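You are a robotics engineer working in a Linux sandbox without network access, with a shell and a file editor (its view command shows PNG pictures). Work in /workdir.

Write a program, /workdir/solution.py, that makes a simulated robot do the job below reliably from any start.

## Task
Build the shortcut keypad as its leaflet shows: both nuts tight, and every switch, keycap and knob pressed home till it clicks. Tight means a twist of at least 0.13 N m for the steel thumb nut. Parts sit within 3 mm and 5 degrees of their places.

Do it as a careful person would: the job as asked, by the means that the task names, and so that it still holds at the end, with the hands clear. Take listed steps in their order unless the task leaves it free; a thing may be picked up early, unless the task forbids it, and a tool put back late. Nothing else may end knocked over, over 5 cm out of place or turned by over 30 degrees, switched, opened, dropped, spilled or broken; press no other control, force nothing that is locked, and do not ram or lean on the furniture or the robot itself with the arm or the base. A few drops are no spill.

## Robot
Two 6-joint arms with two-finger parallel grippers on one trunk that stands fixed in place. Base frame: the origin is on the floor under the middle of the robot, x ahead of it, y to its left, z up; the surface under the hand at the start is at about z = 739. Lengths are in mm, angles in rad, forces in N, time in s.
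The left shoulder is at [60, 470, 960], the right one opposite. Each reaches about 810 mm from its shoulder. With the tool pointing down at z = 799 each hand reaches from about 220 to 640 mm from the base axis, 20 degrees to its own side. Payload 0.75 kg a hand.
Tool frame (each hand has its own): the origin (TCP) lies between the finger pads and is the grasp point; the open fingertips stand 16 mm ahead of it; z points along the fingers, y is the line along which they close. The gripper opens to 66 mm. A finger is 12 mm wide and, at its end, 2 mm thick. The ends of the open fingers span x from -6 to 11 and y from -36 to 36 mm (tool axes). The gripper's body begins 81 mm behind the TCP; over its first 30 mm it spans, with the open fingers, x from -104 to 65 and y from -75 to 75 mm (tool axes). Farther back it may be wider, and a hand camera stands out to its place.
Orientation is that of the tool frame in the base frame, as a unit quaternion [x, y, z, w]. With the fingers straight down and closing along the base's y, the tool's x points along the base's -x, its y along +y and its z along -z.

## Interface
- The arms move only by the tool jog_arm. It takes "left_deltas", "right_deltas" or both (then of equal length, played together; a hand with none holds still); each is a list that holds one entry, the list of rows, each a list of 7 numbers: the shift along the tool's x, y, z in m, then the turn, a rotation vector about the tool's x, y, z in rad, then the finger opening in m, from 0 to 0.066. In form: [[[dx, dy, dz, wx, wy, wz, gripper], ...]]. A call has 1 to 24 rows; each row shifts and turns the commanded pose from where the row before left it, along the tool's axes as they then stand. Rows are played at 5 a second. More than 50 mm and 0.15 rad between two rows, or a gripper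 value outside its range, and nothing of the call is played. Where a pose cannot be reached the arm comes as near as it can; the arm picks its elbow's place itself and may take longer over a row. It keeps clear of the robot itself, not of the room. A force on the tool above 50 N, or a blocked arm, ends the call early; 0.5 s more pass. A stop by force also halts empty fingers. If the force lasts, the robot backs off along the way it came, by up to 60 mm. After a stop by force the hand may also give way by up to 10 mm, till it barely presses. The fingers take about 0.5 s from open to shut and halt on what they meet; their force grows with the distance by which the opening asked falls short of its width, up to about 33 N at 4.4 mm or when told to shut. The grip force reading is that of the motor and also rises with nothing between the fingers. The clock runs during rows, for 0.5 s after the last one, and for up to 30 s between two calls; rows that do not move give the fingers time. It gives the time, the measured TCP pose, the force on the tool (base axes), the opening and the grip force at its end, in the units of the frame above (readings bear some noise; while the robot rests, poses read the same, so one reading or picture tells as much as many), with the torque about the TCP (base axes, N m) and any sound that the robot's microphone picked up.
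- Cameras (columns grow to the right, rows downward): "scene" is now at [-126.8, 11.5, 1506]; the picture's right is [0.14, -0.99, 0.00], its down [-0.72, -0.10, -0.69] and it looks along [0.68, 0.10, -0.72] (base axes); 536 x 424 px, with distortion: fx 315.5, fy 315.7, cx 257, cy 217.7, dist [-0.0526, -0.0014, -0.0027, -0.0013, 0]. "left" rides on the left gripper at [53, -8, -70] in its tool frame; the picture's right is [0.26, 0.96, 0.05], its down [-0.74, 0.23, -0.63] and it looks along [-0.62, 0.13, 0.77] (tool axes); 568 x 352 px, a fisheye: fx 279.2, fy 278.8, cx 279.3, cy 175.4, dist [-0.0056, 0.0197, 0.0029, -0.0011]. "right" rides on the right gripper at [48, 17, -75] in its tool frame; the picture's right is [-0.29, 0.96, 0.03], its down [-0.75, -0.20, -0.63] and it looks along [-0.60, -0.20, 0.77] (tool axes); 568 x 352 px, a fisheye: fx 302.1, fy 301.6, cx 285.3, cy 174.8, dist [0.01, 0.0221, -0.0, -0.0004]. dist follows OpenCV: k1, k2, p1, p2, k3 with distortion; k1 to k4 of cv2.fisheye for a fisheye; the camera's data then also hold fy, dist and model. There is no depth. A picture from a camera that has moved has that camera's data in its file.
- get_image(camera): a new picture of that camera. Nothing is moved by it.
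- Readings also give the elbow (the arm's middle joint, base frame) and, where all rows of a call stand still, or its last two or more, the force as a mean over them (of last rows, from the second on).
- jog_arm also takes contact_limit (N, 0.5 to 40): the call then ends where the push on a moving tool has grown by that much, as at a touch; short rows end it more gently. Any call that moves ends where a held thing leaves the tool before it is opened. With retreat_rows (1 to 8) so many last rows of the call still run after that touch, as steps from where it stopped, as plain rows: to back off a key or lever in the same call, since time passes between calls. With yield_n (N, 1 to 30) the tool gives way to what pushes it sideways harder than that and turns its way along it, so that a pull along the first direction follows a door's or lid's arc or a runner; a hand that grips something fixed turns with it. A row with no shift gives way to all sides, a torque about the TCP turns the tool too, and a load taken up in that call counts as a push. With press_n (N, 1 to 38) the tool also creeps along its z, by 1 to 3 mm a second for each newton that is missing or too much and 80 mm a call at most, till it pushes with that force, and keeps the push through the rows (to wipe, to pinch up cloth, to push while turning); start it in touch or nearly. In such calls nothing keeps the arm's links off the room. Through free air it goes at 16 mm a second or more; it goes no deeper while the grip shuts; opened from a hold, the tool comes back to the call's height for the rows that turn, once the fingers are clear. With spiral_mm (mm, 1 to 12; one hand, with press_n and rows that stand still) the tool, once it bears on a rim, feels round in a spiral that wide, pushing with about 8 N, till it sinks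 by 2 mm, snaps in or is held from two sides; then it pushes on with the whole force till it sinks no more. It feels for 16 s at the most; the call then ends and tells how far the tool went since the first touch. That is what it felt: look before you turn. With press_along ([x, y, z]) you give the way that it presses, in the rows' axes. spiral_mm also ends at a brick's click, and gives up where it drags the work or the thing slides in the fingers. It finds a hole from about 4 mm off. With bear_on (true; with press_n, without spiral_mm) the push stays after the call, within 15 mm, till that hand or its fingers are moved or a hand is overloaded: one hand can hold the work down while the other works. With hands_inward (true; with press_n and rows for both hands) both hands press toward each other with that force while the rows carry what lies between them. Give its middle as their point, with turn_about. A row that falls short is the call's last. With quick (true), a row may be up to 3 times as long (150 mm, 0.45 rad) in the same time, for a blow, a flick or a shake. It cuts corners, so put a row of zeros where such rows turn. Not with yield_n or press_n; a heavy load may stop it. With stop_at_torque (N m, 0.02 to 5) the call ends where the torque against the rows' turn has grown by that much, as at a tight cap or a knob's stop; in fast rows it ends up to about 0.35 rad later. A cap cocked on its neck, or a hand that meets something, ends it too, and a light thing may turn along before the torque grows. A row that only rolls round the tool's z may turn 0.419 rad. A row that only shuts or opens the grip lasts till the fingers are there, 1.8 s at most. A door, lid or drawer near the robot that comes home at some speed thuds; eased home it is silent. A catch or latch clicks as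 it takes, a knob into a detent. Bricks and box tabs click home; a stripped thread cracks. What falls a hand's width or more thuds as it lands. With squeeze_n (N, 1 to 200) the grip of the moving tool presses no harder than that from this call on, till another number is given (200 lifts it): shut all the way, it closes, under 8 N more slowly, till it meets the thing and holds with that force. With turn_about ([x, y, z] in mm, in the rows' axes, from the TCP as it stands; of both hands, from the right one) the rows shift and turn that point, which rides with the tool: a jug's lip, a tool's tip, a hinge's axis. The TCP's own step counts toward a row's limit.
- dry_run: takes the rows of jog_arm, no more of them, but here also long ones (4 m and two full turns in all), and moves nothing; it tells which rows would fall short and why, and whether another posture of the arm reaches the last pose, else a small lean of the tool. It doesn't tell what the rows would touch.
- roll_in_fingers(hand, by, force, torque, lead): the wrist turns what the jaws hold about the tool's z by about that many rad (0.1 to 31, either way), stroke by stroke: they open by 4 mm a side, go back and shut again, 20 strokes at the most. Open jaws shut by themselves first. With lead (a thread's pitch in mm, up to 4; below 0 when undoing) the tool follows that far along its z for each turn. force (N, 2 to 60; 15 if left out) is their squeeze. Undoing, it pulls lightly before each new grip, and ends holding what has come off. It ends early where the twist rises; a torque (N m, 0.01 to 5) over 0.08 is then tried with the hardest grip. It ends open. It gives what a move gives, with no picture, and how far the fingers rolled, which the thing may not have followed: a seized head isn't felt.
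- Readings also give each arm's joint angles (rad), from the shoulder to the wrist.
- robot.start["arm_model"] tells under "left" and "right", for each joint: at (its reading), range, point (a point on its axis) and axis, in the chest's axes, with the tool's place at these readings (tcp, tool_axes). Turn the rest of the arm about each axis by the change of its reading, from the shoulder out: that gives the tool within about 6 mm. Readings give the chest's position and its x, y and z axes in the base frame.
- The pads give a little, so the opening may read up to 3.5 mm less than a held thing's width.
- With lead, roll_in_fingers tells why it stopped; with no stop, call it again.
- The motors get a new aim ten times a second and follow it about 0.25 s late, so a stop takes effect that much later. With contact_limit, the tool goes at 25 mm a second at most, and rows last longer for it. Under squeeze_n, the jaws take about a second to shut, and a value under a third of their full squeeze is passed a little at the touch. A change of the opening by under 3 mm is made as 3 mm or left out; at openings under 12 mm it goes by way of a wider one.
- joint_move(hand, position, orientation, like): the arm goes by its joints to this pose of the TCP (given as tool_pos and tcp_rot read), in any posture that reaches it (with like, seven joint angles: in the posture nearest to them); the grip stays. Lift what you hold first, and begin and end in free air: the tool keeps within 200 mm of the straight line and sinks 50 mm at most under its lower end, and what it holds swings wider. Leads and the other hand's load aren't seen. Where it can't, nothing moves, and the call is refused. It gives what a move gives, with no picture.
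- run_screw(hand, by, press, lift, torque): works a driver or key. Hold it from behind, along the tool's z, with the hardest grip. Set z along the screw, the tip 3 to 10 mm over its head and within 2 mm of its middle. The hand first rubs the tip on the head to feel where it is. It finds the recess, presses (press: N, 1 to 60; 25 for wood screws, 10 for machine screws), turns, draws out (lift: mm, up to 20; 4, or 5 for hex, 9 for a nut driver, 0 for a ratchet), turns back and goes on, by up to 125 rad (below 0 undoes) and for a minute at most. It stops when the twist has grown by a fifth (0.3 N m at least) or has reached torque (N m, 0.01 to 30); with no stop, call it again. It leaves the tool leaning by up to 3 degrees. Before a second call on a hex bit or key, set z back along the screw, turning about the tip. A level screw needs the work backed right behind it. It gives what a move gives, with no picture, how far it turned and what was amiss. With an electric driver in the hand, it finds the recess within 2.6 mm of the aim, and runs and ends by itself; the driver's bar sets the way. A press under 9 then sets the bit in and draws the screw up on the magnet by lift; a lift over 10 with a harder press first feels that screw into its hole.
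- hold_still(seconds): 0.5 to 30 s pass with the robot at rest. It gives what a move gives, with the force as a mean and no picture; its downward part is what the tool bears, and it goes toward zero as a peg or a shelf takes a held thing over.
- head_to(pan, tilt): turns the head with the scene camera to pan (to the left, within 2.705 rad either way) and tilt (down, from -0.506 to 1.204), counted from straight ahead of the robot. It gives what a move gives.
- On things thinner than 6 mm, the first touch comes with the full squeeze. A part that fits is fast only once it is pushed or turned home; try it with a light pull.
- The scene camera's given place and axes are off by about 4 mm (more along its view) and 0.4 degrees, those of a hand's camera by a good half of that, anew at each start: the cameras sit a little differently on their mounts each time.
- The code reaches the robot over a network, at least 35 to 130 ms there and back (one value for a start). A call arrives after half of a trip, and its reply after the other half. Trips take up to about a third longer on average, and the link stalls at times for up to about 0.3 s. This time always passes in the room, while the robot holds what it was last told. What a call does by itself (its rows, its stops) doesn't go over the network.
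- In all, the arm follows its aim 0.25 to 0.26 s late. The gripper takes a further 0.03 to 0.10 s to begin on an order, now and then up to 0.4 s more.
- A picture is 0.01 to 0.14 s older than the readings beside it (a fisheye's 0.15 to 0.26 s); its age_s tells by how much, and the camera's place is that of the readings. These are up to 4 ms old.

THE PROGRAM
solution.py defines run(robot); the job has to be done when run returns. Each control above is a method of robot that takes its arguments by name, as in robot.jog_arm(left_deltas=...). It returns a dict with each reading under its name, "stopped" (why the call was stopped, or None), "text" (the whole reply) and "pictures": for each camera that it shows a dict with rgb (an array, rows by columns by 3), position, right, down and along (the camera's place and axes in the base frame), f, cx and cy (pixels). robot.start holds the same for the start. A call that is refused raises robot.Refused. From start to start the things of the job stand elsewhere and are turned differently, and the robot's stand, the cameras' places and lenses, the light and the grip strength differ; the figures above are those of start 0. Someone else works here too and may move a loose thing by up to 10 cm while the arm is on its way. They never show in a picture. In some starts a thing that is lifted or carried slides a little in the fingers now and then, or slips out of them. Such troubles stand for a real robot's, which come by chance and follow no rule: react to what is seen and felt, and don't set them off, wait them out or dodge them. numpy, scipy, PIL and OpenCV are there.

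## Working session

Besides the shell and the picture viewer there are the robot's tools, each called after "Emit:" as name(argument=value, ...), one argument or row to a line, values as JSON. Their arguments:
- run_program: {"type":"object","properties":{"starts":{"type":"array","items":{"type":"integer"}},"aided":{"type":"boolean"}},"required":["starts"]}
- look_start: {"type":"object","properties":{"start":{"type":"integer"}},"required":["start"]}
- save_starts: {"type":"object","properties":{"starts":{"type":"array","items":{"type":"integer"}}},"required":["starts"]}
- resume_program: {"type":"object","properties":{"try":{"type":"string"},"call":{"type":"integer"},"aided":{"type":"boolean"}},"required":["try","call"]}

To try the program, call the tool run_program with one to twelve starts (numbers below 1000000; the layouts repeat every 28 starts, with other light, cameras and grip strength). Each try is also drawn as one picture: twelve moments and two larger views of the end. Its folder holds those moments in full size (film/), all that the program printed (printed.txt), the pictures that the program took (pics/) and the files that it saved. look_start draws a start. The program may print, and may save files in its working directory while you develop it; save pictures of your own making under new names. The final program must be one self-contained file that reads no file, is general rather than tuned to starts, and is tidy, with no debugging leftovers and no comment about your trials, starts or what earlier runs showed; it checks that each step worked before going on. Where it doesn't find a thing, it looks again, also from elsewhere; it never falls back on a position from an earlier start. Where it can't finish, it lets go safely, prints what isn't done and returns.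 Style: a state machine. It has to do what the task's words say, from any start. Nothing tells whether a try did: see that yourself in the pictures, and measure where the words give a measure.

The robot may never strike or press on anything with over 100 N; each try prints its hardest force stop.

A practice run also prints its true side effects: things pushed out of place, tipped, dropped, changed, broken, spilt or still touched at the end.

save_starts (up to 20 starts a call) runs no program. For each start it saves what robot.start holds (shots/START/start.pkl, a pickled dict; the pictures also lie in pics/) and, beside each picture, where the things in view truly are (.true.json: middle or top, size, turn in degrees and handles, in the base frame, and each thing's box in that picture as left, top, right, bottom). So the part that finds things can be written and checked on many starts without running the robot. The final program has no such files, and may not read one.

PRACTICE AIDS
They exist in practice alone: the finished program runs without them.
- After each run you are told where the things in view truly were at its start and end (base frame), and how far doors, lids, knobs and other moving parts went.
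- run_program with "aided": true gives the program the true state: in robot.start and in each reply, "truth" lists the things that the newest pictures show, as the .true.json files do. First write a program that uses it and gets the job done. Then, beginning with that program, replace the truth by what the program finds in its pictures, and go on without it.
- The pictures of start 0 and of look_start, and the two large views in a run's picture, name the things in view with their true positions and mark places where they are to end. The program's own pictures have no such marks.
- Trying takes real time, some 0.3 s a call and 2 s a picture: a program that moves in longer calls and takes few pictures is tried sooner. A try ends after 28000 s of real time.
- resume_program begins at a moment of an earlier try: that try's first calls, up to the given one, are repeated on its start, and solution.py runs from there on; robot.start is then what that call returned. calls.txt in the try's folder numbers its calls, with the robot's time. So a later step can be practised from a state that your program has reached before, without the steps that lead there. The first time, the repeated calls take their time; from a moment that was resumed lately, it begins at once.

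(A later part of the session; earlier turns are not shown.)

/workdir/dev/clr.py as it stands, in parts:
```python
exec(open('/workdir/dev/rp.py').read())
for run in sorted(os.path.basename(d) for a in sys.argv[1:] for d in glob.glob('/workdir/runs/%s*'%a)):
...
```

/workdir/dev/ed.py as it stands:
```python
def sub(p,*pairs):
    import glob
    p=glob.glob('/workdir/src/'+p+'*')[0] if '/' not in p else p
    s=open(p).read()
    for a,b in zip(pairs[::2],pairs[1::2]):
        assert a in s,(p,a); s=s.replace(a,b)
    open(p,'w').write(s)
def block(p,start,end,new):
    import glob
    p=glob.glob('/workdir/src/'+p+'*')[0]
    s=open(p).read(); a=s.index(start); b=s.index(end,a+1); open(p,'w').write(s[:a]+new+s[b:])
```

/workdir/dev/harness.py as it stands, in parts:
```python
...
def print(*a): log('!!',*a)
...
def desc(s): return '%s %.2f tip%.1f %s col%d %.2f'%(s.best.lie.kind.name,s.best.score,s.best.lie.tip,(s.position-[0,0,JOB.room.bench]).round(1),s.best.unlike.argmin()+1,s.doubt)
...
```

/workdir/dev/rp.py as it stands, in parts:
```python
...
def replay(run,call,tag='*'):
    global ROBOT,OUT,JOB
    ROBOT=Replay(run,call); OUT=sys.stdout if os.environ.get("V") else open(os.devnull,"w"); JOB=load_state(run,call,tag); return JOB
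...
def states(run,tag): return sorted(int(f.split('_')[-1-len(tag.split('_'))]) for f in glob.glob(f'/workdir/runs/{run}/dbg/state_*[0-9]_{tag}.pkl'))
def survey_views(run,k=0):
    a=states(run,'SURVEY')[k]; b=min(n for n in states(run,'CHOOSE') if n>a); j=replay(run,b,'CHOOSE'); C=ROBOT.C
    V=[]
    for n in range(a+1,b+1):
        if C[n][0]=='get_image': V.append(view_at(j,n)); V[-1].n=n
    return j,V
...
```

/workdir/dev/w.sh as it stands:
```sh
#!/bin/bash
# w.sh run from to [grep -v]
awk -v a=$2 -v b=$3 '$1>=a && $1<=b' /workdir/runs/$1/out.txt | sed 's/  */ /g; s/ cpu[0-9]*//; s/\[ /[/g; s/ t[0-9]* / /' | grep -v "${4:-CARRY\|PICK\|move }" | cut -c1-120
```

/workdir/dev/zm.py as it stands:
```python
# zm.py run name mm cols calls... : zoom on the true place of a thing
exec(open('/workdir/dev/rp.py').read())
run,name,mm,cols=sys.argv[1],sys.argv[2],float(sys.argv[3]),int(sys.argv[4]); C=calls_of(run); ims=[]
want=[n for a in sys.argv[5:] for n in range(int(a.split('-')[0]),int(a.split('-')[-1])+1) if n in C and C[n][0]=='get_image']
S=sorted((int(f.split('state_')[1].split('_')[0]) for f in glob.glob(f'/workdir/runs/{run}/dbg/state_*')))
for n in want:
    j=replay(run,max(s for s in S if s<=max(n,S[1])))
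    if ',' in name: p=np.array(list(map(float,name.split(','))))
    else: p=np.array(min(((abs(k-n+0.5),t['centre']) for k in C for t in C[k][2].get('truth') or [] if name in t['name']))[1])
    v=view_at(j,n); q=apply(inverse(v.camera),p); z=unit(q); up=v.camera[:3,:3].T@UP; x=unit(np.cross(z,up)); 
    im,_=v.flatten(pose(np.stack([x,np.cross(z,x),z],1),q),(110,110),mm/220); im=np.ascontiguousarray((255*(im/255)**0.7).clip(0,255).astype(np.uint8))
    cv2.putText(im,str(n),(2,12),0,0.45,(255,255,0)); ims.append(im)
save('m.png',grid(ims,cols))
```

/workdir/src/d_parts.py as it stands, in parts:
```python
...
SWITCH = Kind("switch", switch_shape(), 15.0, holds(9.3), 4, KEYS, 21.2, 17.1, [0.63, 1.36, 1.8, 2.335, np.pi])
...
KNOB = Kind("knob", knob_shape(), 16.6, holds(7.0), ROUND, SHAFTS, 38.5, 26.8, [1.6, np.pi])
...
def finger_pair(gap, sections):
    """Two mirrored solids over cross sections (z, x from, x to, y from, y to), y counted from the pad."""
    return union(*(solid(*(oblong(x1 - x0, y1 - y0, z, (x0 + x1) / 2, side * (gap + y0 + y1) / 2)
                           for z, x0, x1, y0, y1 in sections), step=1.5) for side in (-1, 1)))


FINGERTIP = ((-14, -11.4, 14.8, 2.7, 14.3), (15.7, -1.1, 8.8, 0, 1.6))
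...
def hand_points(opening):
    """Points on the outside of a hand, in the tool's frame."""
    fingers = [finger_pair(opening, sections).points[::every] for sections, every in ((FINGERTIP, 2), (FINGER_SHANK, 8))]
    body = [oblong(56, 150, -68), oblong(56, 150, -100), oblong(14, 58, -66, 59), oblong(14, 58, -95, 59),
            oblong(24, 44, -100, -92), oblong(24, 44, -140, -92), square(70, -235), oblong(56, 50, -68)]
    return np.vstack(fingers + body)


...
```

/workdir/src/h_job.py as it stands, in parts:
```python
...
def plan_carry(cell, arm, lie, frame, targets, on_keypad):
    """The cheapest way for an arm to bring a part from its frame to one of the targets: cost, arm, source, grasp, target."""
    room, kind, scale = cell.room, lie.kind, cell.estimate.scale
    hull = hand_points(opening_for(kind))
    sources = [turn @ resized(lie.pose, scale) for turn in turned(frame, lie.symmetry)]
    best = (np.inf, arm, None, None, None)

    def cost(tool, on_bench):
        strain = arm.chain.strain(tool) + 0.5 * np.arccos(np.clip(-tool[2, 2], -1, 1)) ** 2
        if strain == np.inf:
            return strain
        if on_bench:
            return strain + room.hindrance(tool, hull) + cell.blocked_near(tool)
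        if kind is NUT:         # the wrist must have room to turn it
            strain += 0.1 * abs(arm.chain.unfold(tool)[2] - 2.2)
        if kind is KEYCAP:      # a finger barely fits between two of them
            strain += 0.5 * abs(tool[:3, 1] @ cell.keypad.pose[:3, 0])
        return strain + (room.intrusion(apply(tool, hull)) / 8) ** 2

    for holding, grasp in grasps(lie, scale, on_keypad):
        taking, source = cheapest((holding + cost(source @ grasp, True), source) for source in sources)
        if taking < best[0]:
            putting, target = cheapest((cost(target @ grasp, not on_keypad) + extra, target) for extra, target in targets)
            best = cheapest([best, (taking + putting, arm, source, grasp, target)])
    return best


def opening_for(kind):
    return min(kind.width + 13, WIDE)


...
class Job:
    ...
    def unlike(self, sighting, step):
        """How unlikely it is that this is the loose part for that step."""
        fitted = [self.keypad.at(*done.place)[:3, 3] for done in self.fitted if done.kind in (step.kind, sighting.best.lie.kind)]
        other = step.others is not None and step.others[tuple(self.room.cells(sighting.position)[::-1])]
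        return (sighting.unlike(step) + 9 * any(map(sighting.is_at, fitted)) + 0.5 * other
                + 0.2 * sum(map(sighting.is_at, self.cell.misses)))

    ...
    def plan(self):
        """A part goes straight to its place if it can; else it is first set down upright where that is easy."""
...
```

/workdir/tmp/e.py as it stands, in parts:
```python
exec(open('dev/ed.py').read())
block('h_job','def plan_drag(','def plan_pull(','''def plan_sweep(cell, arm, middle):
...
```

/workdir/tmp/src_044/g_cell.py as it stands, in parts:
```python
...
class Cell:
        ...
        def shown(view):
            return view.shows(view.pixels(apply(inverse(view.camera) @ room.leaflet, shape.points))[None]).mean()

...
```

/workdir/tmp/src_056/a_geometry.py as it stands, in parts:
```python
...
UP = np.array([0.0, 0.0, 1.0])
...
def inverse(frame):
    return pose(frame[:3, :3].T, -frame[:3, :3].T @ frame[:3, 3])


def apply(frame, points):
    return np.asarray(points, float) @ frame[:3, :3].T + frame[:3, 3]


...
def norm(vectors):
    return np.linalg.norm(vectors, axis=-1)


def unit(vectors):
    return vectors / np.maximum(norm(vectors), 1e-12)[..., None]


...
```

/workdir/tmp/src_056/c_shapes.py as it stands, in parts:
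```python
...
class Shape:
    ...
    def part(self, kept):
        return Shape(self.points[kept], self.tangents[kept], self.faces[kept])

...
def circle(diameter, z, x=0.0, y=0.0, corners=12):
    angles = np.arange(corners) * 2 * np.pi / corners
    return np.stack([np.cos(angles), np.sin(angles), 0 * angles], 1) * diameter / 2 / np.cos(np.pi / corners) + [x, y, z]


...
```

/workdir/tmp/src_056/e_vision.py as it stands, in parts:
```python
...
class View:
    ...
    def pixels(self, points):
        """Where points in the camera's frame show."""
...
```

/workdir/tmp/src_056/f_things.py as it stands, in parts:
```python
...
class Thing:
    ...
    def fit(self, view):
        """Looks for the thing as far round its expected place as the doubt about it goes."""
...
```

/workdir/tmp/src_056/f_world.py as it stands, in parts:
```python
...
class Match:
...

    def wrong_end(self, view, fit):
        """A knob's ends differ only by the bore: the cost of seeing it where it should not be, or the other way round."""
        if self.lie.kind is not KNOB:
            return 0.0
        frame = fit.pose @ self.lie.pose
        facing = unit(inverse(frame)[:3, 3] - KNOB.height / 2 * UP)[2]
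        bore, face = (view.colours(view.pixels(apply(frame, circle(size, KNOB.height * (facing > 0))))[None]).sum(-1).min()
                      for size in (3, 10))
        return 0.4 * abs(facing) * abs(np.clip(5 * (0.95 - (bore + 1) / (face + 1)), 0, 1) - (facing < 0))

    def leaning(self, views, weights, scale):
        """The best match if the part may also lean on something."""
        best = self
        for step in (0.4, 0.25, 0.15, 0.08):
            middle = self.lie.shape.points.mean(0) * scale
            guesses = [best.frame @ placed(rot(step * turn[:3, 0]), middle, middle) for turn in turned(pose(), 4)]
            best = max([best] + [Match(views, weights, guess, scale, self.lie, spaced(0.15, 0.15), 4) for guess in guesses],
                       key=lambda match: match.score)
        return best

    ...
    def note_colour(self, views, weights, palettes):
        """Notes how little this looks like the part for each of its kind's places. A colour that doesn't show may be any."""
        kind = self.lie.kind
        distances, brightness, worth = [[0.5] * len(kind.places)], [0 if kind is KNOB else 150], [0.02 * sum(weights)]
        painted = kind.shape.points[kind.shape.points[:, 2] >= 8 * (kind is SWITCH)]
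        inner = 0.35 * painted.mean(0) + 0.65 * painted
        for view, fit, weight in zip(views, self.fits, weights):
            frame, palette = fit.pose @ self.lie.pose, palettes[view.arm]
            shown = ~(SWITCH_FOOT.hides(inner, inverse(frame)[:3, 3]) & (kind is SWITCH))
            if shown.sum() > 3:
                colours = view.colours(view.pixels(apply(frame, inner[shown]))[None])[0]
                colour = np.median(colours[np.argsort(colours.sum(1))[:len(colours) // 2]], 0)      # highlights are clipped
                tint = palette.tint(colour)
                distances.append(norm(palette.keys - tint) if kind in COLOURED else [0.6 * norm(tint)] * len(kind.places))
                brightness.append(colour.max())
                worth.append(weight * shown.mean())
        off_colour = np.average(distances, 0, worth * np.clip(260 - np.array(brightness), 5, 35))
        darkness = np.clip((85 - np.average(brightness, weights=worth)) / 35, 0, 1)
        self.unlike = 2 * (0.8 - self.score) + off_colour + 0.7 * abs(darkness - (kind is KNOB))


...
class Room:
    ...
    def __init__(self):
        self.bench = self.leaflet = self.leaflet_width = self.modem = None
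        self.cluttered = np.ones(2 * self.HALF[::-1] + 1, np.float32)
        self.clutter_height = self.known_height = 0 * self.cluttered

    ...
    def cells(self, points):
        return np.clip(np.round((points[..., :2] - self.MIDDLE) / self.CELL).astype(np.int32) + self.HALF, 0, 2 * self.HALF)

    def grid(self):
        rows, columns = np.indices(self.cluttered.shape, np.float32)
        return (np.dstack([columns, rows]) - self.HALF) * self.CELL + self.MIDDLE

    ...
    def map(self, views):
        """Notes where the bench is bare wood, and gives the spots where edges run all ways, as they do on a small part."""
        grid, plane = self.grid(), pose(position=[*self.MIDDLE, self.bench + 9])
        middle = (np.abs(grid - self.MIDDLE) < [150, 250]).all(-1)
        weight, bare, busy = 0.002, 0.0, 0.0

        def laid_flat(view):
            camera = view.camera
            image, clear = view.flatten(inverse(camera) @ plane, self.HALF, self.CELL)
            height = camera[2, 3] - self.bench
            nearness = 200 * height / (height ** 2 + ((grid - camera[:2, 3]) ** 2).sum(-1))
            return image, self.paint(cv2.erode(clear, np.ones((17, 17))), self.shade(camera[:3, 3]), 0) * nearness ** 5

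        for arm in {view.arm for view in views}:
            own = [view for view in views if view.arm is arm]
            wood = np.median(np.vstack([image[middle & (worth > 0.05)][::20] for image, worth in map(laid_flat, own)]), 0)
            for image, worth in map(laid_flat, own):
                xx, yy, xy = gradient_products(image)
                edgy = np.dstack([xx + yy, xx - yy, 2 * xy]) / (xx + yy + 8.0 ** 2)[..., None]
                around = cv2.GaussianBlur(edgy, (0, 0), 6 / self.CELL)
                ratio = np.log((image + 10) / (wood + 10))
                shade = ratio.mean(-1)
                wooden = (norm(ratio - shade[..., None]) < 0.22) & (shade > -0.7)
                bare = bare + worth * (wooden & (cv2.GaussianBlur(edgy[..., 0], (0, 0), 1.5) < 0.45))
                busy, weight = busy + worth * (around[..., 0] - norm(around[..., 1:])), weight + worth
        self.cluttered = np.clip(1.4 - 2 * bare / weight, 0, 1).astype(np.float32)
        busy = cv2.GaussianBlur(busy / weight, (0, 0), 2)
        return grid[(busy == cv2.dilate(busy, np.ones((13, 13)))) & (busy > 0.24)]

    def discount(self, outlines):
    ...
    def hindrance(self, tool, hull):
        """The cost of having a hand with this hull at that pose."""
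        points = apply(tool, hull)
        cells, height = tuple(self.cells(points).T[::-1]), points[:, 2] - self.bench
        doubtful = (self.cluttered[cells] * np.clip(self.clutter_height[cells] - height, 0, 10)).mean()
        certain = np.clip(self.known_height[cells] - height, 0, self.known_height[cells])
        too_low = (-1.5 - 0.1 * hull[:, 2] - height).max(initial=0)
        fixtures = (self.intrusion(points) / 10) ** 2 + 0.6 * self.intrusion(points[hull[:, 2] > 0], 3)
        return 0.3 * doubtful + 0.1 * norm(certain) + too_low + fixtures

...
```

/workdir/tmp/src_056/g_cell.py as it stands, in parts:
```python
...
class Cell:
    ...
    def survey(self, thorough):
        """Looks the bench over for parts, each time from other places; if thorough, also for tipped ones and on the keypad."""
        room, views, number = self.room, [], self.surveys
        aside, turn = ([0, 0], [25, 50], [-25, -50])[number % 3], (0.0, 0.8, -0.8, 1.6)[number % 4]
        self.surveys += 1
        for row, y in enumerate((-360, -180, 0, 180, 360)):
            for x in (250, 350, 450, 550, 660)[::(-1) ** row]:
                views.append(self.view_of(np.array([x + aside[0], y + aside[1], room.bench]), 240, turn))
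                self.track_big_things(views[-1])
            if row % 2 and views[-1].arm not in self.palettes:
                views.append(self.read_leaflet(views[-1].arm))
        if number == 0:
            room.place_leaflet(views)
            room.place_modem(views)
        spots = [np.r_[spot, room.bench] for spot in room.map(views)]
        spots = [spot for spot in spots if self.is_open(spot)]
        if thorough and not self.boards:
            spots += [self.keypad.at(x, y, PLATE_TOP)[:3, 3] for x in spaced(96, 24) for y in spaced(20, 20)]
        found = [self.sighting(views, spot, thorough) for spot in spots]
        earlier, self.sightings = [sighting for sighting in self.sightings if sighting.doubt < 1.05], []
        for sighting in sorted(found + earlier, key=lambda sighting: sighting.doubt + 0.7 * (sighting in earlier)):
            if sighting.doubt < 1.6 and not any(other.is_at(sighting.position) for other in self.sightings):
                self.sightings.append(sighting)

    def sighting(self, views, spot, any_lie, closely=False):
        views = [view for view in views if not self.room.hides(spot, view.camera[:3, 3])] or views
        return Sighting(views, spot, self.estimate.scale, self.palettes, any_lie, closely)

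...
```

View /workdir/tmp/m.png

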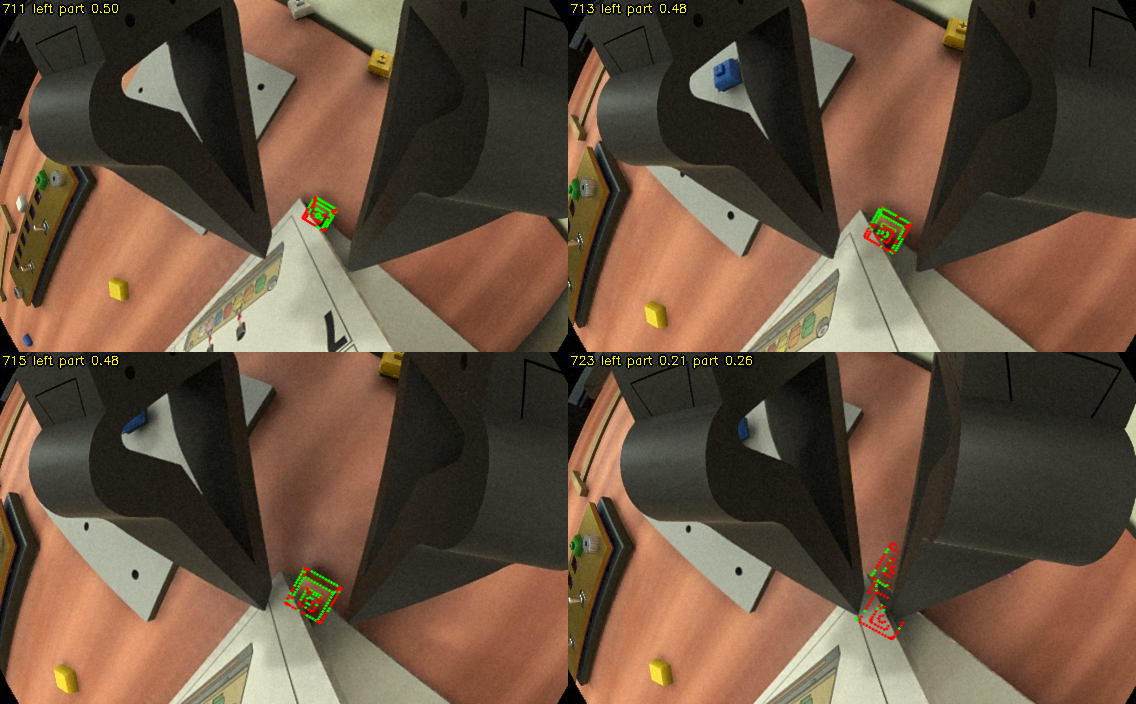

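```bash
cd /workdir && cat dev/ex21.py; python3 - <<'E'
exec(open('dev/ed.py').read())
sub('h_job','''    hull = hand_points(opening_for(kind))
    sources''','''    hull = np.vstack([hand_points(opening_for(kind)), finger_pair(kind.width, FINGERTIP).points[::5]])
    sources''')
sub('f_world','''        self.bench = self.leaflet = self.leaflet_width = self.modem = None
''','''        self.bench = self.leaflet = self.leaflet_width = self.modem = self.busy = None
''','''        busy = cv2.GaussianBlur(busy / weight, (0, 0), 2)
        return grid[(busy == cv2.dilate(busy, np.ones((13, 13)))) & (busy > 0.24)]
''','''        busy = self.busy = cv2.GaussianBlur(busy / weight, (0, 0), 2)
        return grid[(busy == cv2.dilate(busy, np.ones((13, 13)))) & (busy > 0.24)]

    def beside(self, position):
        """The likeliest spot for a second part close by this one."""
        ring = circle(40, self.bench, *position[:2])
        return ring[self.under(self.busy, ring).argmax()]
''','''    def grid(self):''','''    def under(self, layer, points):
        return layer[tuple(self.cells(points).T[::-1])]

    def grid(self):''','''        cells, height = tuple(self.cells(points).T[::-1]), points[:, 2] - self.bench
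        doubtful = (self.cluttered[cells] * np.clip(self.clutter_height[cells] - height, 0, 10)).mean()
        certain = np.clip(self.known_height[cells] - height, 0, self.known_height[cells])
''','''        height, known = points[:, 2] - self.bench, self.under(self.known_height, points)
        doubtful = (self.under(self.cluttered, points) * np.clip(self.under(self.clutter_height, points) - height, 0, 10)).mean()
        certain = np.clip(known - height, 0, known)
''')
sub('h_job','''step.others[tuple(self.room.cells(sighting.position)[::-1])]''','''self.room.under(step.others, sighting.position)''')
sub('g_cell','''        found = [self.sighting(views, spot, thorough) for spot in spots]
''','''        found = [self.sighting(views, spot, thorough) for spot in spots]
        found += [self.sighting(views, room.beside(part.position), True) for part in found if thorough and part.doubt < 1.05]
''')
E
cat > tmp/a.py <<'E'
exec(open('/workdir/dev/rp.py').read())
run='056_start96'
j=replay(run,708,'PLAN'); builtins.print(j.plan())
j,V=survey_views(run,[i for i,n in enumerate(states(run,'SURVEY')) if n==745][0])
j.room.map(V)
for p in [s for s in j.cell.sightings if s.doubt<1.05]:
    s=j.cell.sighting(V,j.room.beside(p.position),True); builtins.print(desc(p),'->',desc(s))
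E
python3 tmp/a.py
```

```text
def until(j):
    if j.state is State.CHOOSE and j.steps and j.steps[0].kind in BOARDS:
        j.steps=[s for s in j.steps if s.kind in SMALL_PARTS]; L=j.loose_parts()
        j.steps.sort(key=lambda s:-j.room.intrusion(L[s].position[None]+[[0,0,10],[0,0,60]],60) if s in L else -999)
        log('## ORDER',[(str(s),L[s].position.round() if s in L else None) for s in j.steps[:4]]); j.step=j.steps[0]; j.count=0
    if ROBOT.n>330: return True
    if j.state is State.CARRY:
        log('## READY',j.step,j.step.setbacks); j.count+=1
        if j.count>=2: return True
        j.arm.move(raised(j.arm.tool,-24),step=5); j.let_go(); j.steps.append(j.steps.pop(0)); j.cell.inspect(j.thing.pose[:3,3]); return State.CHOOSE
def run(robot):
    drive(Job(begin(robot)), until)
State.SWEEP
knob 1.04 tip0.0 [250.6  70.3   0.8] col1 -0.40 -> switch 0.46 tip0.6 [235.7  89.7   4.5] col6 1.06
keycap 1.01 tip0.0 [ 434.  -187.6    1.2] col5 -0.17 -> keycap 0.70 tip0.0 [ 434.6 -187.8    0.1] col5 0.71
knob 0.90 tip0.0 [ 557.1 -211.5    3. ] col1 -0.01 -> knob 0.41 tip0.0 [ 557.4 -211.5    2.5] col1 0.97
thumb nut 0.86 tip0.0 [418.7 130.6  24.5] col1 0.01 -> thumb nut 0.47 tip0.0 [428.9 136.6   3.2] col1 0.87
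keycap 0.90 tip0.0 [ 484.3 -251.7    1.3] col1 0.02 -> keycap 0.61 tip0.0 [ 485.6 -251.5    0.3] col1 0.59
keycap 0.83 tip0.0 [338.4  13.8  -0.5] col7 0.09 -> keycap 0.53 tip0.0 [338.5  14.1  -0.6] col7 0.82
keycap 0.85 tip0.0 [ 565.2 -259.2    2.1] col2 0.10 -> keycap 0.63 tip0.0 [ 565.1 -258.5    3. ] col2 0.51
switch 0.90 tip0.0 [368.6 226.   -0. ] col4 0.13 -> switch 0.41 tip0.6 [367.9 222.9  -1.8] col4 1.17
thumb nut 0.84 tip0.0 [418.1 -55.2  23.9] col1 0.14 -> keycap 0.21 tip1.9 [428.1 -67.9   3.9] col7 1.69
keycap 0.90 tip0.0 [496.1  91.7   0.1] col3 0.16 -> keycap 0.19 tip1.9 [489.3  98.1   1.6] col3 1.67
keycap 0.80 tip0.0 [ 549.7 -116.9   -0. ] col6 0.17 -> switch 0.35 tip3.1 [ 548.9 -118.5   -1.1] col6 1.27
switch 0.81 tip0.0 [393.3 105.   17.5] col1 0.36 -> switch 0.45 tip3.1 [394.8  83.2   8.7] col3 1.12
thumb nut 0.63 tip0.0 [489.  352.5   4.8] col1 0.41 -> switch 0.28 tip1.8 [461.  351.2  -8.5] col7 1.35
switch 0.83 tip1.4 [451.6 252.6   7. ] col5 0.49 -> switch 0.30 tip2.3 [455.  257.3  -5.6] col7 1.16
thumb nut 0.58 tip0.0 [ 539.9 -415.8    1.6] col1 0.50 -> switch 0.34 tip0.0 [ 527.7 -414.    -0.6] col5 1.02
thumb nut 0.53 tip0.0 [ 537.3 -373.4    1.5] col1 0.60 -> keycap 0.39 tip0.0 [ 521.7 -376.    -0.4] col5 1.15
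thumb nut 0.52 tip1.6 [531.9 260.7   2.9] col1 0.61 -> thumb nut 0.45 tip1.6 [523.9 259.2   0.2] col1 0.75
keycap 1.00 tip0.0 [544.5 -44.5   1.3] col4 -0.06 -> switch 0.32 tip0.0 [544.1 -42.1  -3.2] col4 1.25
thumb nut 0.59 tip0.0 [422.9  71.   16.8] col1 0.69 -> switch 0.44 tip3.1 [394.8  59.8   8. ] col3 1.02
switch 0.60 tip2.3 [627.9 346.2   1.8] col6 0.78 -> switch 0.13 tip1.4 [628.9 346.    2.4] col6 1.67
switch 0.60 tip0.0 [555.2 353.3   1. ] col3 0.79 -> switch 0.60 tip1.8 [574.8 350.6   1.4] col4 0.85
thumb nut 0.47 tip0.0 [ 636.3 -426.4    0.9] col1 0.80 -> thumb nut 0.44 tip1.6 [ 633.9 -405.9    0.6] col1 0.81
thumb nut 0.44 tip0.0 [558.4 151.2 -12.5] col1 0.82 -> thumb nut 0.43 tip1.6 [534.9 168.2   3.1] col1 0.90
thumb nut 0.42 tip1.6 [177.  -84.9   2.3] col1 0.85 -> keycap 0.37 tip1.9 [173.1 -52.2  -2. ] col6 1.30
thumb nut 0.44 tip1.6 [ 717.8 -437.9    0.5] col1 0.86 -> thumb nut 0.39 tip1.6 [ 690.7 -438.5    1.6] col1 0.96
thumb nut 0.41 tip1.6 [ 599.1 -167.6    4.8] col1 0.88 -> thumb nut 0.41 tip1.6 [ 626.9 -165.7    7. ] col1 0.90
thumb nut 0.40 tip1.6 [182.4 155.9   1.4] col1 0.91 -> thumb nut 0.37 tip1.6 [197.3 173.3   0.8] col1 1.00
thumb nut 0.53 tip0.0 [ 208.9 -330.5    0.1] col1 0.92 -> switch 0.38 tip1.8 [ 213.5 -332.8   -0.3] col6 1.33
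thumb nut 0.39 tip1.6 [197.2 173.3   1.2] col1 0.97 -> thumb nut 0.45 tip1.6 [183.7 158.3   2.3] col1 0.77
keycap 0.80 tip0.0 [517.7  93.1   1.1] col3 0.27 -> keycap 0.90 tip0.0 [496.1  91.7   0.1] col3 0.16
thumb nut 0.49 tip0.0 [423.7   4.   20.1] col1 0.98 -> switch 0.39 tip3.1 [394.   13.9  10. ] col3 1.18
thumb nut 0.37 tip1.6 [ 691.1 -439.2    0.8] col1 0.99 -> thumb nut 0.44 tip1.6 [ 708.6 -437.8    1. ] col1 0.86
thumb nut 0.39 tip1.6 [540.3 231.8  12.8] col1 1.00 -> thumb nut 0.53 tip1.6 [543.1 262.8   1.9] col1 0.59
thumb nut 0.35 tip1.6 [394.5 286.8  -3. ] col1 1.01 -> thumb nut 0.19 tip0.0 [397.  286.8  -1.3] col1 1.33
thumb nut 0.32 tip0.0 [ 744.4 -471.6   -1.7] col1 1.04 -> thumb nut 0.33 tip0.0 [ 743.2 -447.5    3.1] col1 1.07
thumb nut 0.50 tip0.0 [ 727.1 -419.7    2.6] col1 0.72 -> thumb nut 0.42 tip1.6 [ 727.  -437.7    0.2] col1 0.90
switch 0.59 tip0.0 [616.8 304.9   2.7] col6 0.76 -> knob 0.01 tip1.6 [628.4 339.6   4.8] col1 1.70
switch 0.44 tip0.0 [ 634.  -519.8    3.6] col7 0.80 -> thumb nut 0.36 tip0.0 [ 653.8 -541.1    0.5] col1 0.92
switch 0.60 tip0.0 [219.1  53.9   0.1] col6 0.84 -> switch 0.40 tip2.3 [213.1  72.4  -1. ] col6 1.23
thumb nut 0.42 tip1.6 [ 661.9 -325.1    1.9] col1 0.87 -> switch 0.32 tip1.8 [ 693.7 -328.1   -1.2] col2 1.42
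switch 0.39 tip0.0 [761.1 264.4   0.2] col7 0.89 -> switch 0.28 tip0.6 [758.9 273.8   2.6] col7 1.67
thumb nut 0.40 tip1.6 [ 689.4 -319.3   -6.8] col1 0.91 -> thumb nut 0.18 tip1.6 [ 683.1 -332.7    2.8] col1 1.48
thumb nut 0.42 tip0.0 [ 645.9 -409.1    2.3] col1 0.93 -> thumb nut 0.46 tip0.0 [ 636.5 -426.4    0.8] col1 0.82
thumb nut 0.38 tip1.6 [ 643.1 -434.8   -3.6] col1 0.99 -> switch 0.41 tip0.0 [ 635.  -425.6   -0.3] col7 0.91
thumb nut 0.34 tip1.6 [538.3 203.1  -0.3] col1 1.00 -> thumb nut 0.35 tip1.6 [558.5 194.   -4.5] col1 1.04
thumb nut 0.53 tip1.6 [ 185.  -354.9   -1.7] col1 1.01 -> keycap 0.23 tip0.0 [ 219.7 -341.2    0.3] col2 1.56
thumb nut 0.32 tip1.6 [515.4 306.   -2.5] col1 1.01 -> thumb nut 0.20 tip0.0 [505.1 296.5  -2.3] col1 1.26
thumb nut 0.51 tip1.6 [ 610.6 -423.7   11.6] col1 1.02 -> thumb nut 0.45 tip0.0 [ 636.4 -425.9    1.1] col1 0.85
thumb nut 0.52 tip0.0 [201.7 -72.1  -3.7] col1 1.03 -> switch 0.16 tip2.3 [233.8 -83.3   1.5] col2 1.61
thumb nut 0.34 tip0.0 [178.9 142.3   6.9] col1 1.04 -> keycap 0.44 tip1.9 [173.7 128.5   1.2] col2 1.03
thumb nut 0.34 tip0.0 [ 632.5 -408.     3.3] col1 1.04 -> thumb nut 0.43 tip0.0 [ 633.2 -386.8    3.4] col1 0.84
thumb nut 0.47 tip0.0 [197.8  36.9   0.3] col1 1.05 -> thumb nut 0.44 tip1.6 [220.6  21.5   3. ] col1 1.62
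```

```bash
cd /workdir && sed -i 's/for part in found if thorough and part.doubt < 1.05\]/for part in found if thorough and part.best.score > 0.55]/' src/g_cell.py && bash dev/w.sh 056_start64 1040 1345 "move \|fit \|CARRY\|  at\|unsett\|press\| at \[" | head -90
```

```text
1045 SEAT switch 4
1049 PRESS switch 4
1051 >> heard: snap
1055 CHECK switch 4
1055 sits [0.3 -0.5 17.1 -0. -0.1 -89.7] | green key 394 73 z18 yaw-89 tilt0
1055 !! done switch 4 1.0
1055 FIND switch 5
1061 inspect switch 0.59 tip0.0 [575.2 392.3 1. ] col7 0.69
1061 SURVEY switch 5
1113 parts 11 of 106 missing ['switch 5'] worst 0.53 scale 0.995
1113 FIND switch 5
1113 SURVEY switch 5
1166 parts 12 of 98 missing [] worst 0.71 scale 0.996
1166 FIND switch 5
1172 inspect switch 0.59 tip0.0 [551.8 240.6 0.7] col5 0.92
1172 SURVEY switch 5
1224 parts 11 of 107 missing ['switch 7'] worst 0.53 scale 0.995
1224 FIND switch 5
1230 inspect switch 0.61 tip0.0 [575.2 392.3 1. ] col7 0.61
1237 inspect thumb nut 0.17 tip0.0 [392.6 23.7 11.4] col1 1.88
1243 inspect thumb nut 0.20 tip1.6 [393.5 0.1 15.4] col1 1.82
1249 inspect switch 0.61 tip0.0 [551.6 240.8 1.3] col5 0.88
1249 SURVEY switch 5
1305 parts 11 of 97 missing ['switch 7'] worst 0.84 scale 0.995
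1305 FIND switch 5
1312 inspect switch 0.62 tip0.0 [575.4 392.4 0.5] col7 0.62
1318 inspect switch 0.63 tip0.0 [551.5 240.7 1.1] col5 0.83
1318 PICK switch 5
1327 gap 14.3
1333 SEAT switch 5
1337 PRESS switch 5
1339 >> heard: snap
1343 CHECK switch 5
1343 sits [-0.3 -0.4 16.8 -0.1 0.3 0.5] | pink key 396 49 z18 yaw-179 tilt0
1343 !! done switch 5 6.0
1343 FIND switch 6
```

```bash
cd /workdir && cat > tmp/a.py <<'E'
exec(open('/workdir/dev/rp.py').read())
run='056_start64'
np.set_printoptions(precision=2,suppress=True)
for n in [1055,1113,1166,1224,1305]:
    j=replay(run,n,'CHOOSE')
    for s in j.cell.sightings:
        if min(norm(s.position[:2]-p) for p in ([575,392],[551,240]))<14: builtins.print(n,desc(s),s.matches[SWITCH].unlike)
j=replay(run,1318,'PLAN')
for s in j.cell.sightings:
    if min(norm(s.position[:2]-p) for p in ([575,392],[551,240]))<14: builtins.print(desc(s),s.matches[SWITCH].unlike)
for a,p in j.cell.palettes.items(): builtins.print(a.side,p.paper,p.keys.tolist() and p.keys.round(2).tolist())
E
python3 tmp/a.py; python3 dev/zm.py 056_start64 "pink key s" 50 6 1313-1318 1167-1172;  cp tmp/m.png tmp/m1.png; python3 dev/zm.py 056_start64 "white key s" 50 6 1306-1312 1056-1061; python3 -c "
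import cv2,numpy as np
a,b=cv2.imread('tmp/m1.png'),cv2.imread('tmp/m.png'); cv2.imwrite('tmp/m.png',np.vstack([a,b]))"
```

```text
1055 switch 0.66 tip3.1 [575.5 391.9   0.2] col5 0.60 [1.43 1.07 0.99 1.35 0.6  1.51 1.16]
1055 switch 0.53 tip3.1 [551.9 240.5  -0.1] col2 1.11 [1.77 1.11 1.76 2.14 1.17 1.34 2.01]
1113 switch 0.63 tip0.0 [575.4 392.1   0.9] col7 0.53 [1.97 2.1  1.41 1.54 1.21 2.67 0.53]
1113 switch 0.53 tip0.0 [551.7 240.5   0.6] col5 0.92 [1.8  1.4  1.83 2.23 0.92 1.75 1.91]
1166 switch 0.66 tip0.0 [574.9 391.5   2.1] col7 0.55 [1.85 1.94 1.28 1.45 1.05 2.51 0.55]
1166 switch 0.59 tip0.0 [551.9 240.2   0.9] col5 0.71 [1.67 1.34 1.66 2.05 0.71 1.72 1.68]
1224 switch 0.74 tip3.1 [575.5 392.1   0.2] col5 0.47 [1.36 0.92 0.86 1.27 0.47 1.4  1.08]
1224 switch 0.54 tip0.0 [551.8 240.8   1.2] col5 0.67 [1.75 1.53 1.69 2.06 0.67 1.95 1.64]
1305 switch 0.67 tip0.0 [551.6 240.9  -1.6] col5 0.65 [1.53 1.1  1.56 1.96 0.65 1.43 1.65]
1305 switch 0.63 tip3.1 [575.7 392.2   0.7] col1 0.84 [0.84 0.84 0.84 0.84 0.84 0.84 0.84]
switch 0.62 tip0.0 [575.4 392.4   0.5] col7 0.62 [1.97 2.06 1.39 1.55 1.17 2.64 0.62]
switch 0.63 tip0.0 [551.5 240.7   1.1] col5 0.83 [1.63 1.12 1.71 2.13 0.83 1.4  1.86]
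right [234.2  245.92 224.12] [[1.45, 1.45, 0.0], [0.0, 1.43, 1.28], [0.0, 0.28, 1.21], [1.19, 0.0, 0.89], [0.0, 1.08, 0.5], [0.0, 2.31, 1.29], [0.02, 0.0, 0.16]]
left [254.6  254.64 254.66] [[1.21, 1.35, 0.0], [0.0, 1.58, 1.25], [0.0, 0.32, 1.16], [0.9, 0.0, 0.86], [0.0, 1.05, 0.38], [0.0, 2.33, 1.2], [0.0, 0.04, 0.05]]
```

View /workdir/tmp/m.png

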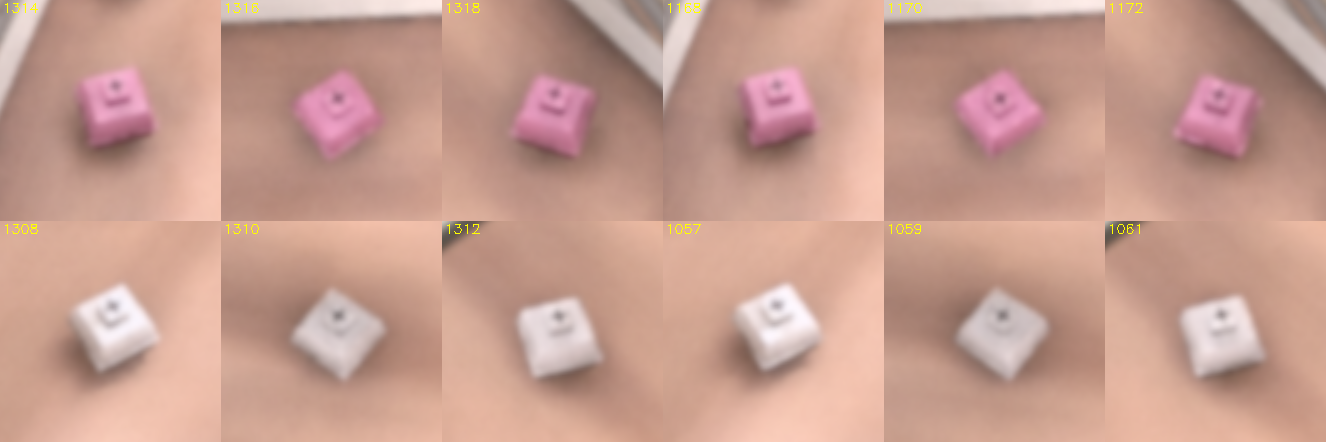

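```bash
cd /workdir && python3 - <<'E'
exec(open('dev/ed.py').read())
sub('f_world','''        inner = 0.35 * painted.mean(0) + 0.65 * painted
''','''        inner, pale_foot = 0.35 * painted.mean(0) + 0.65 * painted, []
''','''            if shown.sum() > 3:
                colours = view.colours(view.pixels(apply(frame, inner[shown]))[None])[0]
''','''            colours = view.colours(view.pixels(apply(frame, inner))[None])[0]
            pale_foot.append((~shown & (colours.max(1) > 130)).mean())
            if shown.sum() > 3:
                colours = colours[shown]
''','''        self.unlike = 2 * (0.8 - self.score) + off_colour + 0.7 * abs(darkness - (kind is KNOB))
''','''        off_shade = abs(darkness - (kind is KNOB)) + np.average(pale_foot, weights=weights) ** 2
        self.unlike = 2 * (0.8 - self.score) + off_colour + 0.7 * off_shade
''')
E
cat > tmp/a.py <<'E'
exec(open('/workdir/dev/rp.py').read())
np.set_printoptions(precision=2,suppress=True)
for run,ks,P in (('056_start64',(1,3,5,6),([575,392],[551,240])),('056_start96',(3,4),([574,351],[628,349],[451,252]))):
  for k in ks:
    if k>=len(states(run,'SURVEY')): continue
    j,V=survey_views(run,k)
    for p in P:
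        s=j.cell.sighting(V,np.r_[p,j.room.bench],True); builtins.print(run,k,desc(s),s.matches[SWITCH].lie.tip,s.matches[SWITCH].unlike)
E
python3 tmp/a.py
```

```text
056_start64 1 thumb nut 0.50 tip0.0 [575.7 392.8   3. ] col1 0.80 3.141592653589793 [2.2  1.65 1.67 2.14 1.24 2.18 1.97]
056_start64 1 thumb nut 0.48 tip0.0 [552.7 241.1   4.6] col1 1.54 3.141592653589793 [2.39 1.82 2.17 2.57 1.59 2.22 2.41]
056_start64 3 thumb nut 0.44 tip0.0 [575.6 391.9   5.4] col1 0.88 3.141592653589793 [2.05 1.69 1.61 1.97 1.22 2.13 1.78]
056_start64 3 thumb nut 0.48 tip0.0 [551.5 241.    3.8] col1 1.60 3.141592653589793 [2.36 1.7  2.35 2.73 1.76 1.93 2.59]
056_start64 5 switch 0.66 tip0.0 [574.9 391.5   2.2] col7 0.56 0 [1.87 1.95 1.29 1.46 1.07 2.53 0.56]
056_start64 5 switch 0.60 tip0.0 [551.9 240.1   0.8] col5 0.71 0 [1.66 1.34 1.66 2.04 0.71 1.72 1.67]
056_start64 6 switch 0.73 tip3.1 [575.5 392.1   0.2] col5 1.07 3.141592653589793 [1.96 1.51 1.47 1.88 1.07 1.99 1.7 ]
056_start64 6 switch 0.54 tip0.0 [551.9 240.8   1.3] col5 0.67 0 [1.76 1.53 1.69 2.06 0.67 1.96 1.64]
056_start96 3 thumb nut 0.29 tip1.6 [581.2 360.8   0.1] col1 1.55 0.63 [2.27 2.12 1.57 2.67 2.87 1.96 1.92]
056_start96 3 thumb nut 0.26 tip1.6 [639.9 359.1   0.8] col1 1.62 0 [3.09 2.36 2.46 2.83 3.18 2.09 2.68]
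056_start96 3 thumb nut 0.19 tip1.6 [461.8 266.5   3.3] col1 1.42 2.335 [2.52 3.18 2.5  3.64 3.07 2.44 1.46]
056_start96 4 switch 0.59 tip1.8 [574.8 350.6   1.4] col4 0.86 1.8 [2.66 0.89 1.91 0.86 2.45 1.72 2.65]
056_start96 4 switch 0.61 tip2.3 [628.  346.2   1.8] col6 0.77 2.335 [2.18 1.09 1.6  1.27 1.79 0.77 1.8 ]
056_start96 4 switch 0.84 tip1.4 [451.6 252.6   7. ] col5 0.46 1.36 [1.86 2.04 2.32 2.04 0.46 1.8  2.25]
```

```bash
cd /workdir && python3 - <<'E'
exec(open('dev/ed.py').read())
sub('f_world','''        inner, pale_foot = 0.35 * painted.mean(0) + 0.65 * painted, []
''','''        inner = 0.35 * painted.mean(0) + 0.65 * painted
''','''            colours = view.colours(view.pixels(apply(frame, inner))[None])[0]
            pale_foot.append((~shown & (colours.max(1) > 130)).mean())
            if shown.sum() > 3:
                colours = colours[shown]
''','''            if shown.sum() > 3:
                colours = view.colours(view.pixels(apply(frame, inner[shown]))[None])[0]
''','''        off_shade = abs(darkness - (kind is KNOB)) + np.average(pale_foot, weights=weights) ** 2
        self.unlike = 2 * (0.8 - self.score) + off_colour + 0.7 * off_shade
''','''        self.unlike = 2 * (0.8 - self.score) + off_colour + 0.7 * abs(darkness - (kind is KNOB))
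''')
block('f_world','    def wrong_end(','    def leaning(','''    def wrong_end(self, view, fit):
        """The cost of not seeing a switch's black foot or a knob's bore where it should show, or the bore where it should not."""
        kind, frame = self.lie.kind, fit.pose @ self.lie.pose
        facing = unit(inverse(frame)[:3, 3] - kind.height / 2 * UP)[2]

        def ring(size, height):
            return view.colours(view.pixels(apply(frame, circle(size, height)))[None])

        if kind is KNOB:
            bore, face = (ring(size, kind.height * (facing > 0)).sum(-1).min() for size in (3, 10))
            return 0.4 * abs(facing) * abs(np.clip(5 * (0.95 - (bore + 1) / (face + 1)), 0, 1) - (facing < 0))
        if kind is SWITCH and facing < 0:
            return 0.3 * facing ** 2 * np.clip(np.median(ring(8, 3.4).max(-1)) / 50 - 2, 0, 1)
        return 0.0

''')
E
python3 tmp/a.py | cut -c1-90;  bash dev/w.sh 056_start65 0 3000 "move \|fit \|CARRY\|  at\|unsett\|press\| at \[" | grep -B32 "done switch 3"
```

```text
056_start64 1 switch 0.50 tip0.0 [576.  392.6   1.4] col7 0.75 0 [2.26 2.4  1.7  1.79 1.56
056_start64 1 switch 0.46 tip0.0 [553.3 241.8  -1.5] col5 1.03 0 [1.94 1.52 1.96 2.37 1.03
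056_start64 3 switch 0.64 tip0.0 [575.8 392.1   1.6] col7 0.51 0 [1.95 2.09 1.4  1.53 1.2 
056_start64 3 switch 0.51 tip0.0 [551.8 240.3   1.2] col5 0.95 0 [1.84 1.43 1.88 2.28 0.95
056_start64 5 switch 0.66 tip0.0 [574.9 391.5   2.2] col7 0.56 0 [1.87 1.95 1.29 1.46 1.07
056_start64 5 switch 0.60 tip0.0 [551.9 240.1   0.8] col5 0.71 0 [1.66 1.34 1.66 2.04 0.71
056_start64 6 switch 0.62 tip0.0 [575.5 392.6   0.6] col7 0.59 0 [1.98 2.08 1.4  1.55 1.2 
056_start64 6 switch 0.54 tip0.0 [551.9 240.8   1.3] col5 0.67 0 [1.76 1.53 1.69 2.06 0.67
056_start96 3 thumb nut 0.29 tip1.6 [581.2 360.8   0.1] col1 1.55 0.63 [2.27 2.12 1.57 2.6
056_start96 3 thumb nut 0.26 tip1.6 [639.9 359.1   0.8] col1 1.62 0 [3.09 2.36 2.46 2.83 3
056_start96 3 thumb nut 0.19 tip1.6 [461.8 266.5   3.3] col1 1.42 2.335 [2.52 3.18 2.5  3.
056_start96 4 switch 0.59 tip1.8 [574.8 350.6   1.4] col4 0.86 1.8 [2.66 0.89 1.91 0.86 2.
056_start96 4 switch 0.61 tip2.3 [628.  346.2   1.8] col6 0.77 2.335 [2.18 1.09 1.6  1.27 
056_start96 4 switch 0.84 tip1.4 [451.6 252.6   7. ] col5 0.46 1.36 [1.86 2.04 2.32 2.04 0
893 gap 13.3
901 SEAT switch 2
906 ROCK switch 2
907 PRESS switch 2
915 CHECK switch 2
920 sits [-0.5 -0.7 17. -0.8 -0.3 0.7] | orange ke 479 -20 z18 yaw-91 tilt0
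920 PUSH_HOME switch 2
931 >> heard: snap
933 FIND switch 3
940 inspect switch 0.83 tip0.0 [577.3 351.1 1.7] col4 0.20
940 SURVEY switch 3
992 parts 13 of 84 missing [] worst 0.74 scale 0.930
992 FIND switch 3
998 inspect switch 0.64 tip0.0 [451.4 196.3 1.1] col3 0.70
998 SURVEY switch 3
1051 parts 13 of 95 missing [] worst 0.75 scale 0.930
1051 FIND switch 3
1057 inspect switch 0.62 tip0.0 [451.4 196.2 0.9] col3 0.77
1057 SURVEY switch 3
1109 parts 12 of 103 missing ['switch 7'] worst 0.79 scale 0.930
1109 FIND switch 3
1115 inspect switch 0.72 tip0.0 [356.2 262.6 0.8] col7 0.35
1121 inspect switch 0.60 tip0.0 [451.4 196.3 0.9] col3 0.79
1121 PICK switch 3
1128 gap 13.3
1135 SEAT switch 3
1140 ROCK switch 3
1141 PRESS switch 3
1149 CHECK switch 3
1154 sits [0.2 -0.2 18.4 -0.6 -0.8 -0.2] | yellow ke 478 3 z18 yaw178 tilt0
1154 PUSH_HOME switch 3
1164 >> heard: snap
1166 !! done switch 3 4.5
```

```bash
cd /workdir && for s in 63 66 67 84; do echo == $s; sed 's/  */ /g; s/ cpu[0-9]*//; s/\[ /[/g; s/ t[0-9]* / /' runs/056_start$s/out.txt | grep -B5 '!! [^d]' | cut -c1-125; done
```

```text
== 63
436 move right [472. -106. 827.] miss [9.1 10.9 36.1]
437 CHECK thumb nut 2
442 fit keypad s0.41 v0.27 m0.7 [0.3 0.2 0. 0. 0. -0.2]
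442 fit keypad s0.47 v0.49 m1.9 [-1.2 0.5 -0.1 0. -0. -0.3]
442 sits [0.4 -1.7 29.2 -1.1 0.1 -0.1] | steel thu 470 -101 z27 yaw54 tilt0
442 !! thumb nut 2: it does not sit at its place
--
895 fit part s0.07 v1.00 m0.3 [-0.2 0.2 0.8 0. -0. -0. ]
895 fit part s0.08 v1.00 m7.1 [-14.8 -9.4 12.5 0. 0. 0. ]
897 fit part s0.08 v1.00 m4.0 [8.5 -1. 2.9 0. 0. -0.1]
897 fit part s0.13 v1.00 m7.7 [-22.1 17. 9. -0. -0. -0.1]
899 gap 0.0
899 !! keycap 4: the fingers missed it
--
994 FIND keycap 5
1000 inspect keycap 0.81 tip0.0 [541.1 -6.7 -0.7] col5 0.04
1000 PLAN left via [369. -94.] lean -0.70 at [531. -6. 753.] hind 0.03
1000 PICK keycap 5
1007 move left [530. -6. 753.] miss [-4.3 6.1 -19.8]
1008 !! keycap 5: the hand does not get down to it
== 66
207 at [-1.9 -2.2 27.2 -1.3 -1.4 -0.6] [-1.7 -1.2 24.5] [-1.8 -3.2 29.4] | keypad ci 459 13 z24 yaw-90 tilt1
209 at [-1.5 -2.9 25. -1.2 -2.4 -0.5] [-1.4 -2.1 20.6] [-1.5 -3.9 28.9] | keypad ci 458 12 z20 yaw-89 tilt3
211 at [-2.1 -3.4 25.1 -1.5 -2.6 -0.5] [-1.9 -2.7 20.2] [-2.1 -4.3 29.3] | keypad ci 458 13 z20 yaw-90 tilt3
213 at [-2.1 -4.2 24. -1.5 -3. -0.9] [-1.8 -2.9 18.4] [-2.1 -5.7 29. ] | keypad ci 457 13 z18 yaw-90 tilt3
215 at [-2.2 -3.9 24.4 -1.6 -3.1 -0.7] [-1.9 -2.9 18.6] [-2.2 -5. 29.4] | keypad ci 457 13 z18 yaw-90 tilt3
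216 !! circuit board: it does not go onto the studs
--
871 PICK switch 5
874 fit part s0.08 v1.00 m0.4 [-0.8 -0.7 1.4 -0. 0. 0.2]
874 fit part s0.08 v1.00 m0.3 [-0.7 -0.6 0.9 -0. 0. 0.2]
876 fit part s0.12 v0.92 m2.9 [-6.6 -6.6 7. -0. 0. -1. ]
876 fit part s0.07 v1.00 m6.4 [-15.7 -19.3 11. -0. 0. -0.3]
876 !! switch 5: it is no longer there
== 67
627 press 14 [0.4 0.4 27.5 1.1 -0.8 30. ] [0.9, 0.8, 15.1]
646 unsettled [-0.18 -0.48 0.07 0. ]
659 unsettled [0.64 -0.87 2.08 0.01]
683 unsettled [0.02 0.39 -0.33 0. ]
699 >> stopped in row 2 (left hand): the held thing left the tool; the commanded pose is now the measured one
699 !! thumb nut 2: the left arm was stopped: stopped in row 2 (left hand): the held thing left the tool; the commanded pose 
== 84
282 SLIDE circuit board
289 unsettled [-0.04 -0.54 -0.92 0. ]
290 gap 5.2
295 fit keypad s0.10 v0.95 m0.1 [-0.2 0.2 -0.1 -0. 0. 0.2]
295 fit keypad s0.17 v0.78 m5.3 [-18.2 -23.7 0. -0. 0. -1.1]
297 !! circuit board: the keypad did not come along
--
967 PICK switch 5
977 gap 13.8
979 at [342.8 -25.6 23.8 0.1 0.2 85.6] | green key 428 313 z23 yaw-95 tilt0
979 CARRY switch 5
980 >> stopped in row 5 (left hand): the held thing left the tool; the commanded pose is now the measured one
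980 !! switch 5: the left arm was stopped: stopped in row 5 (left hand): the held thing left the tool; the commanded pose is 
```

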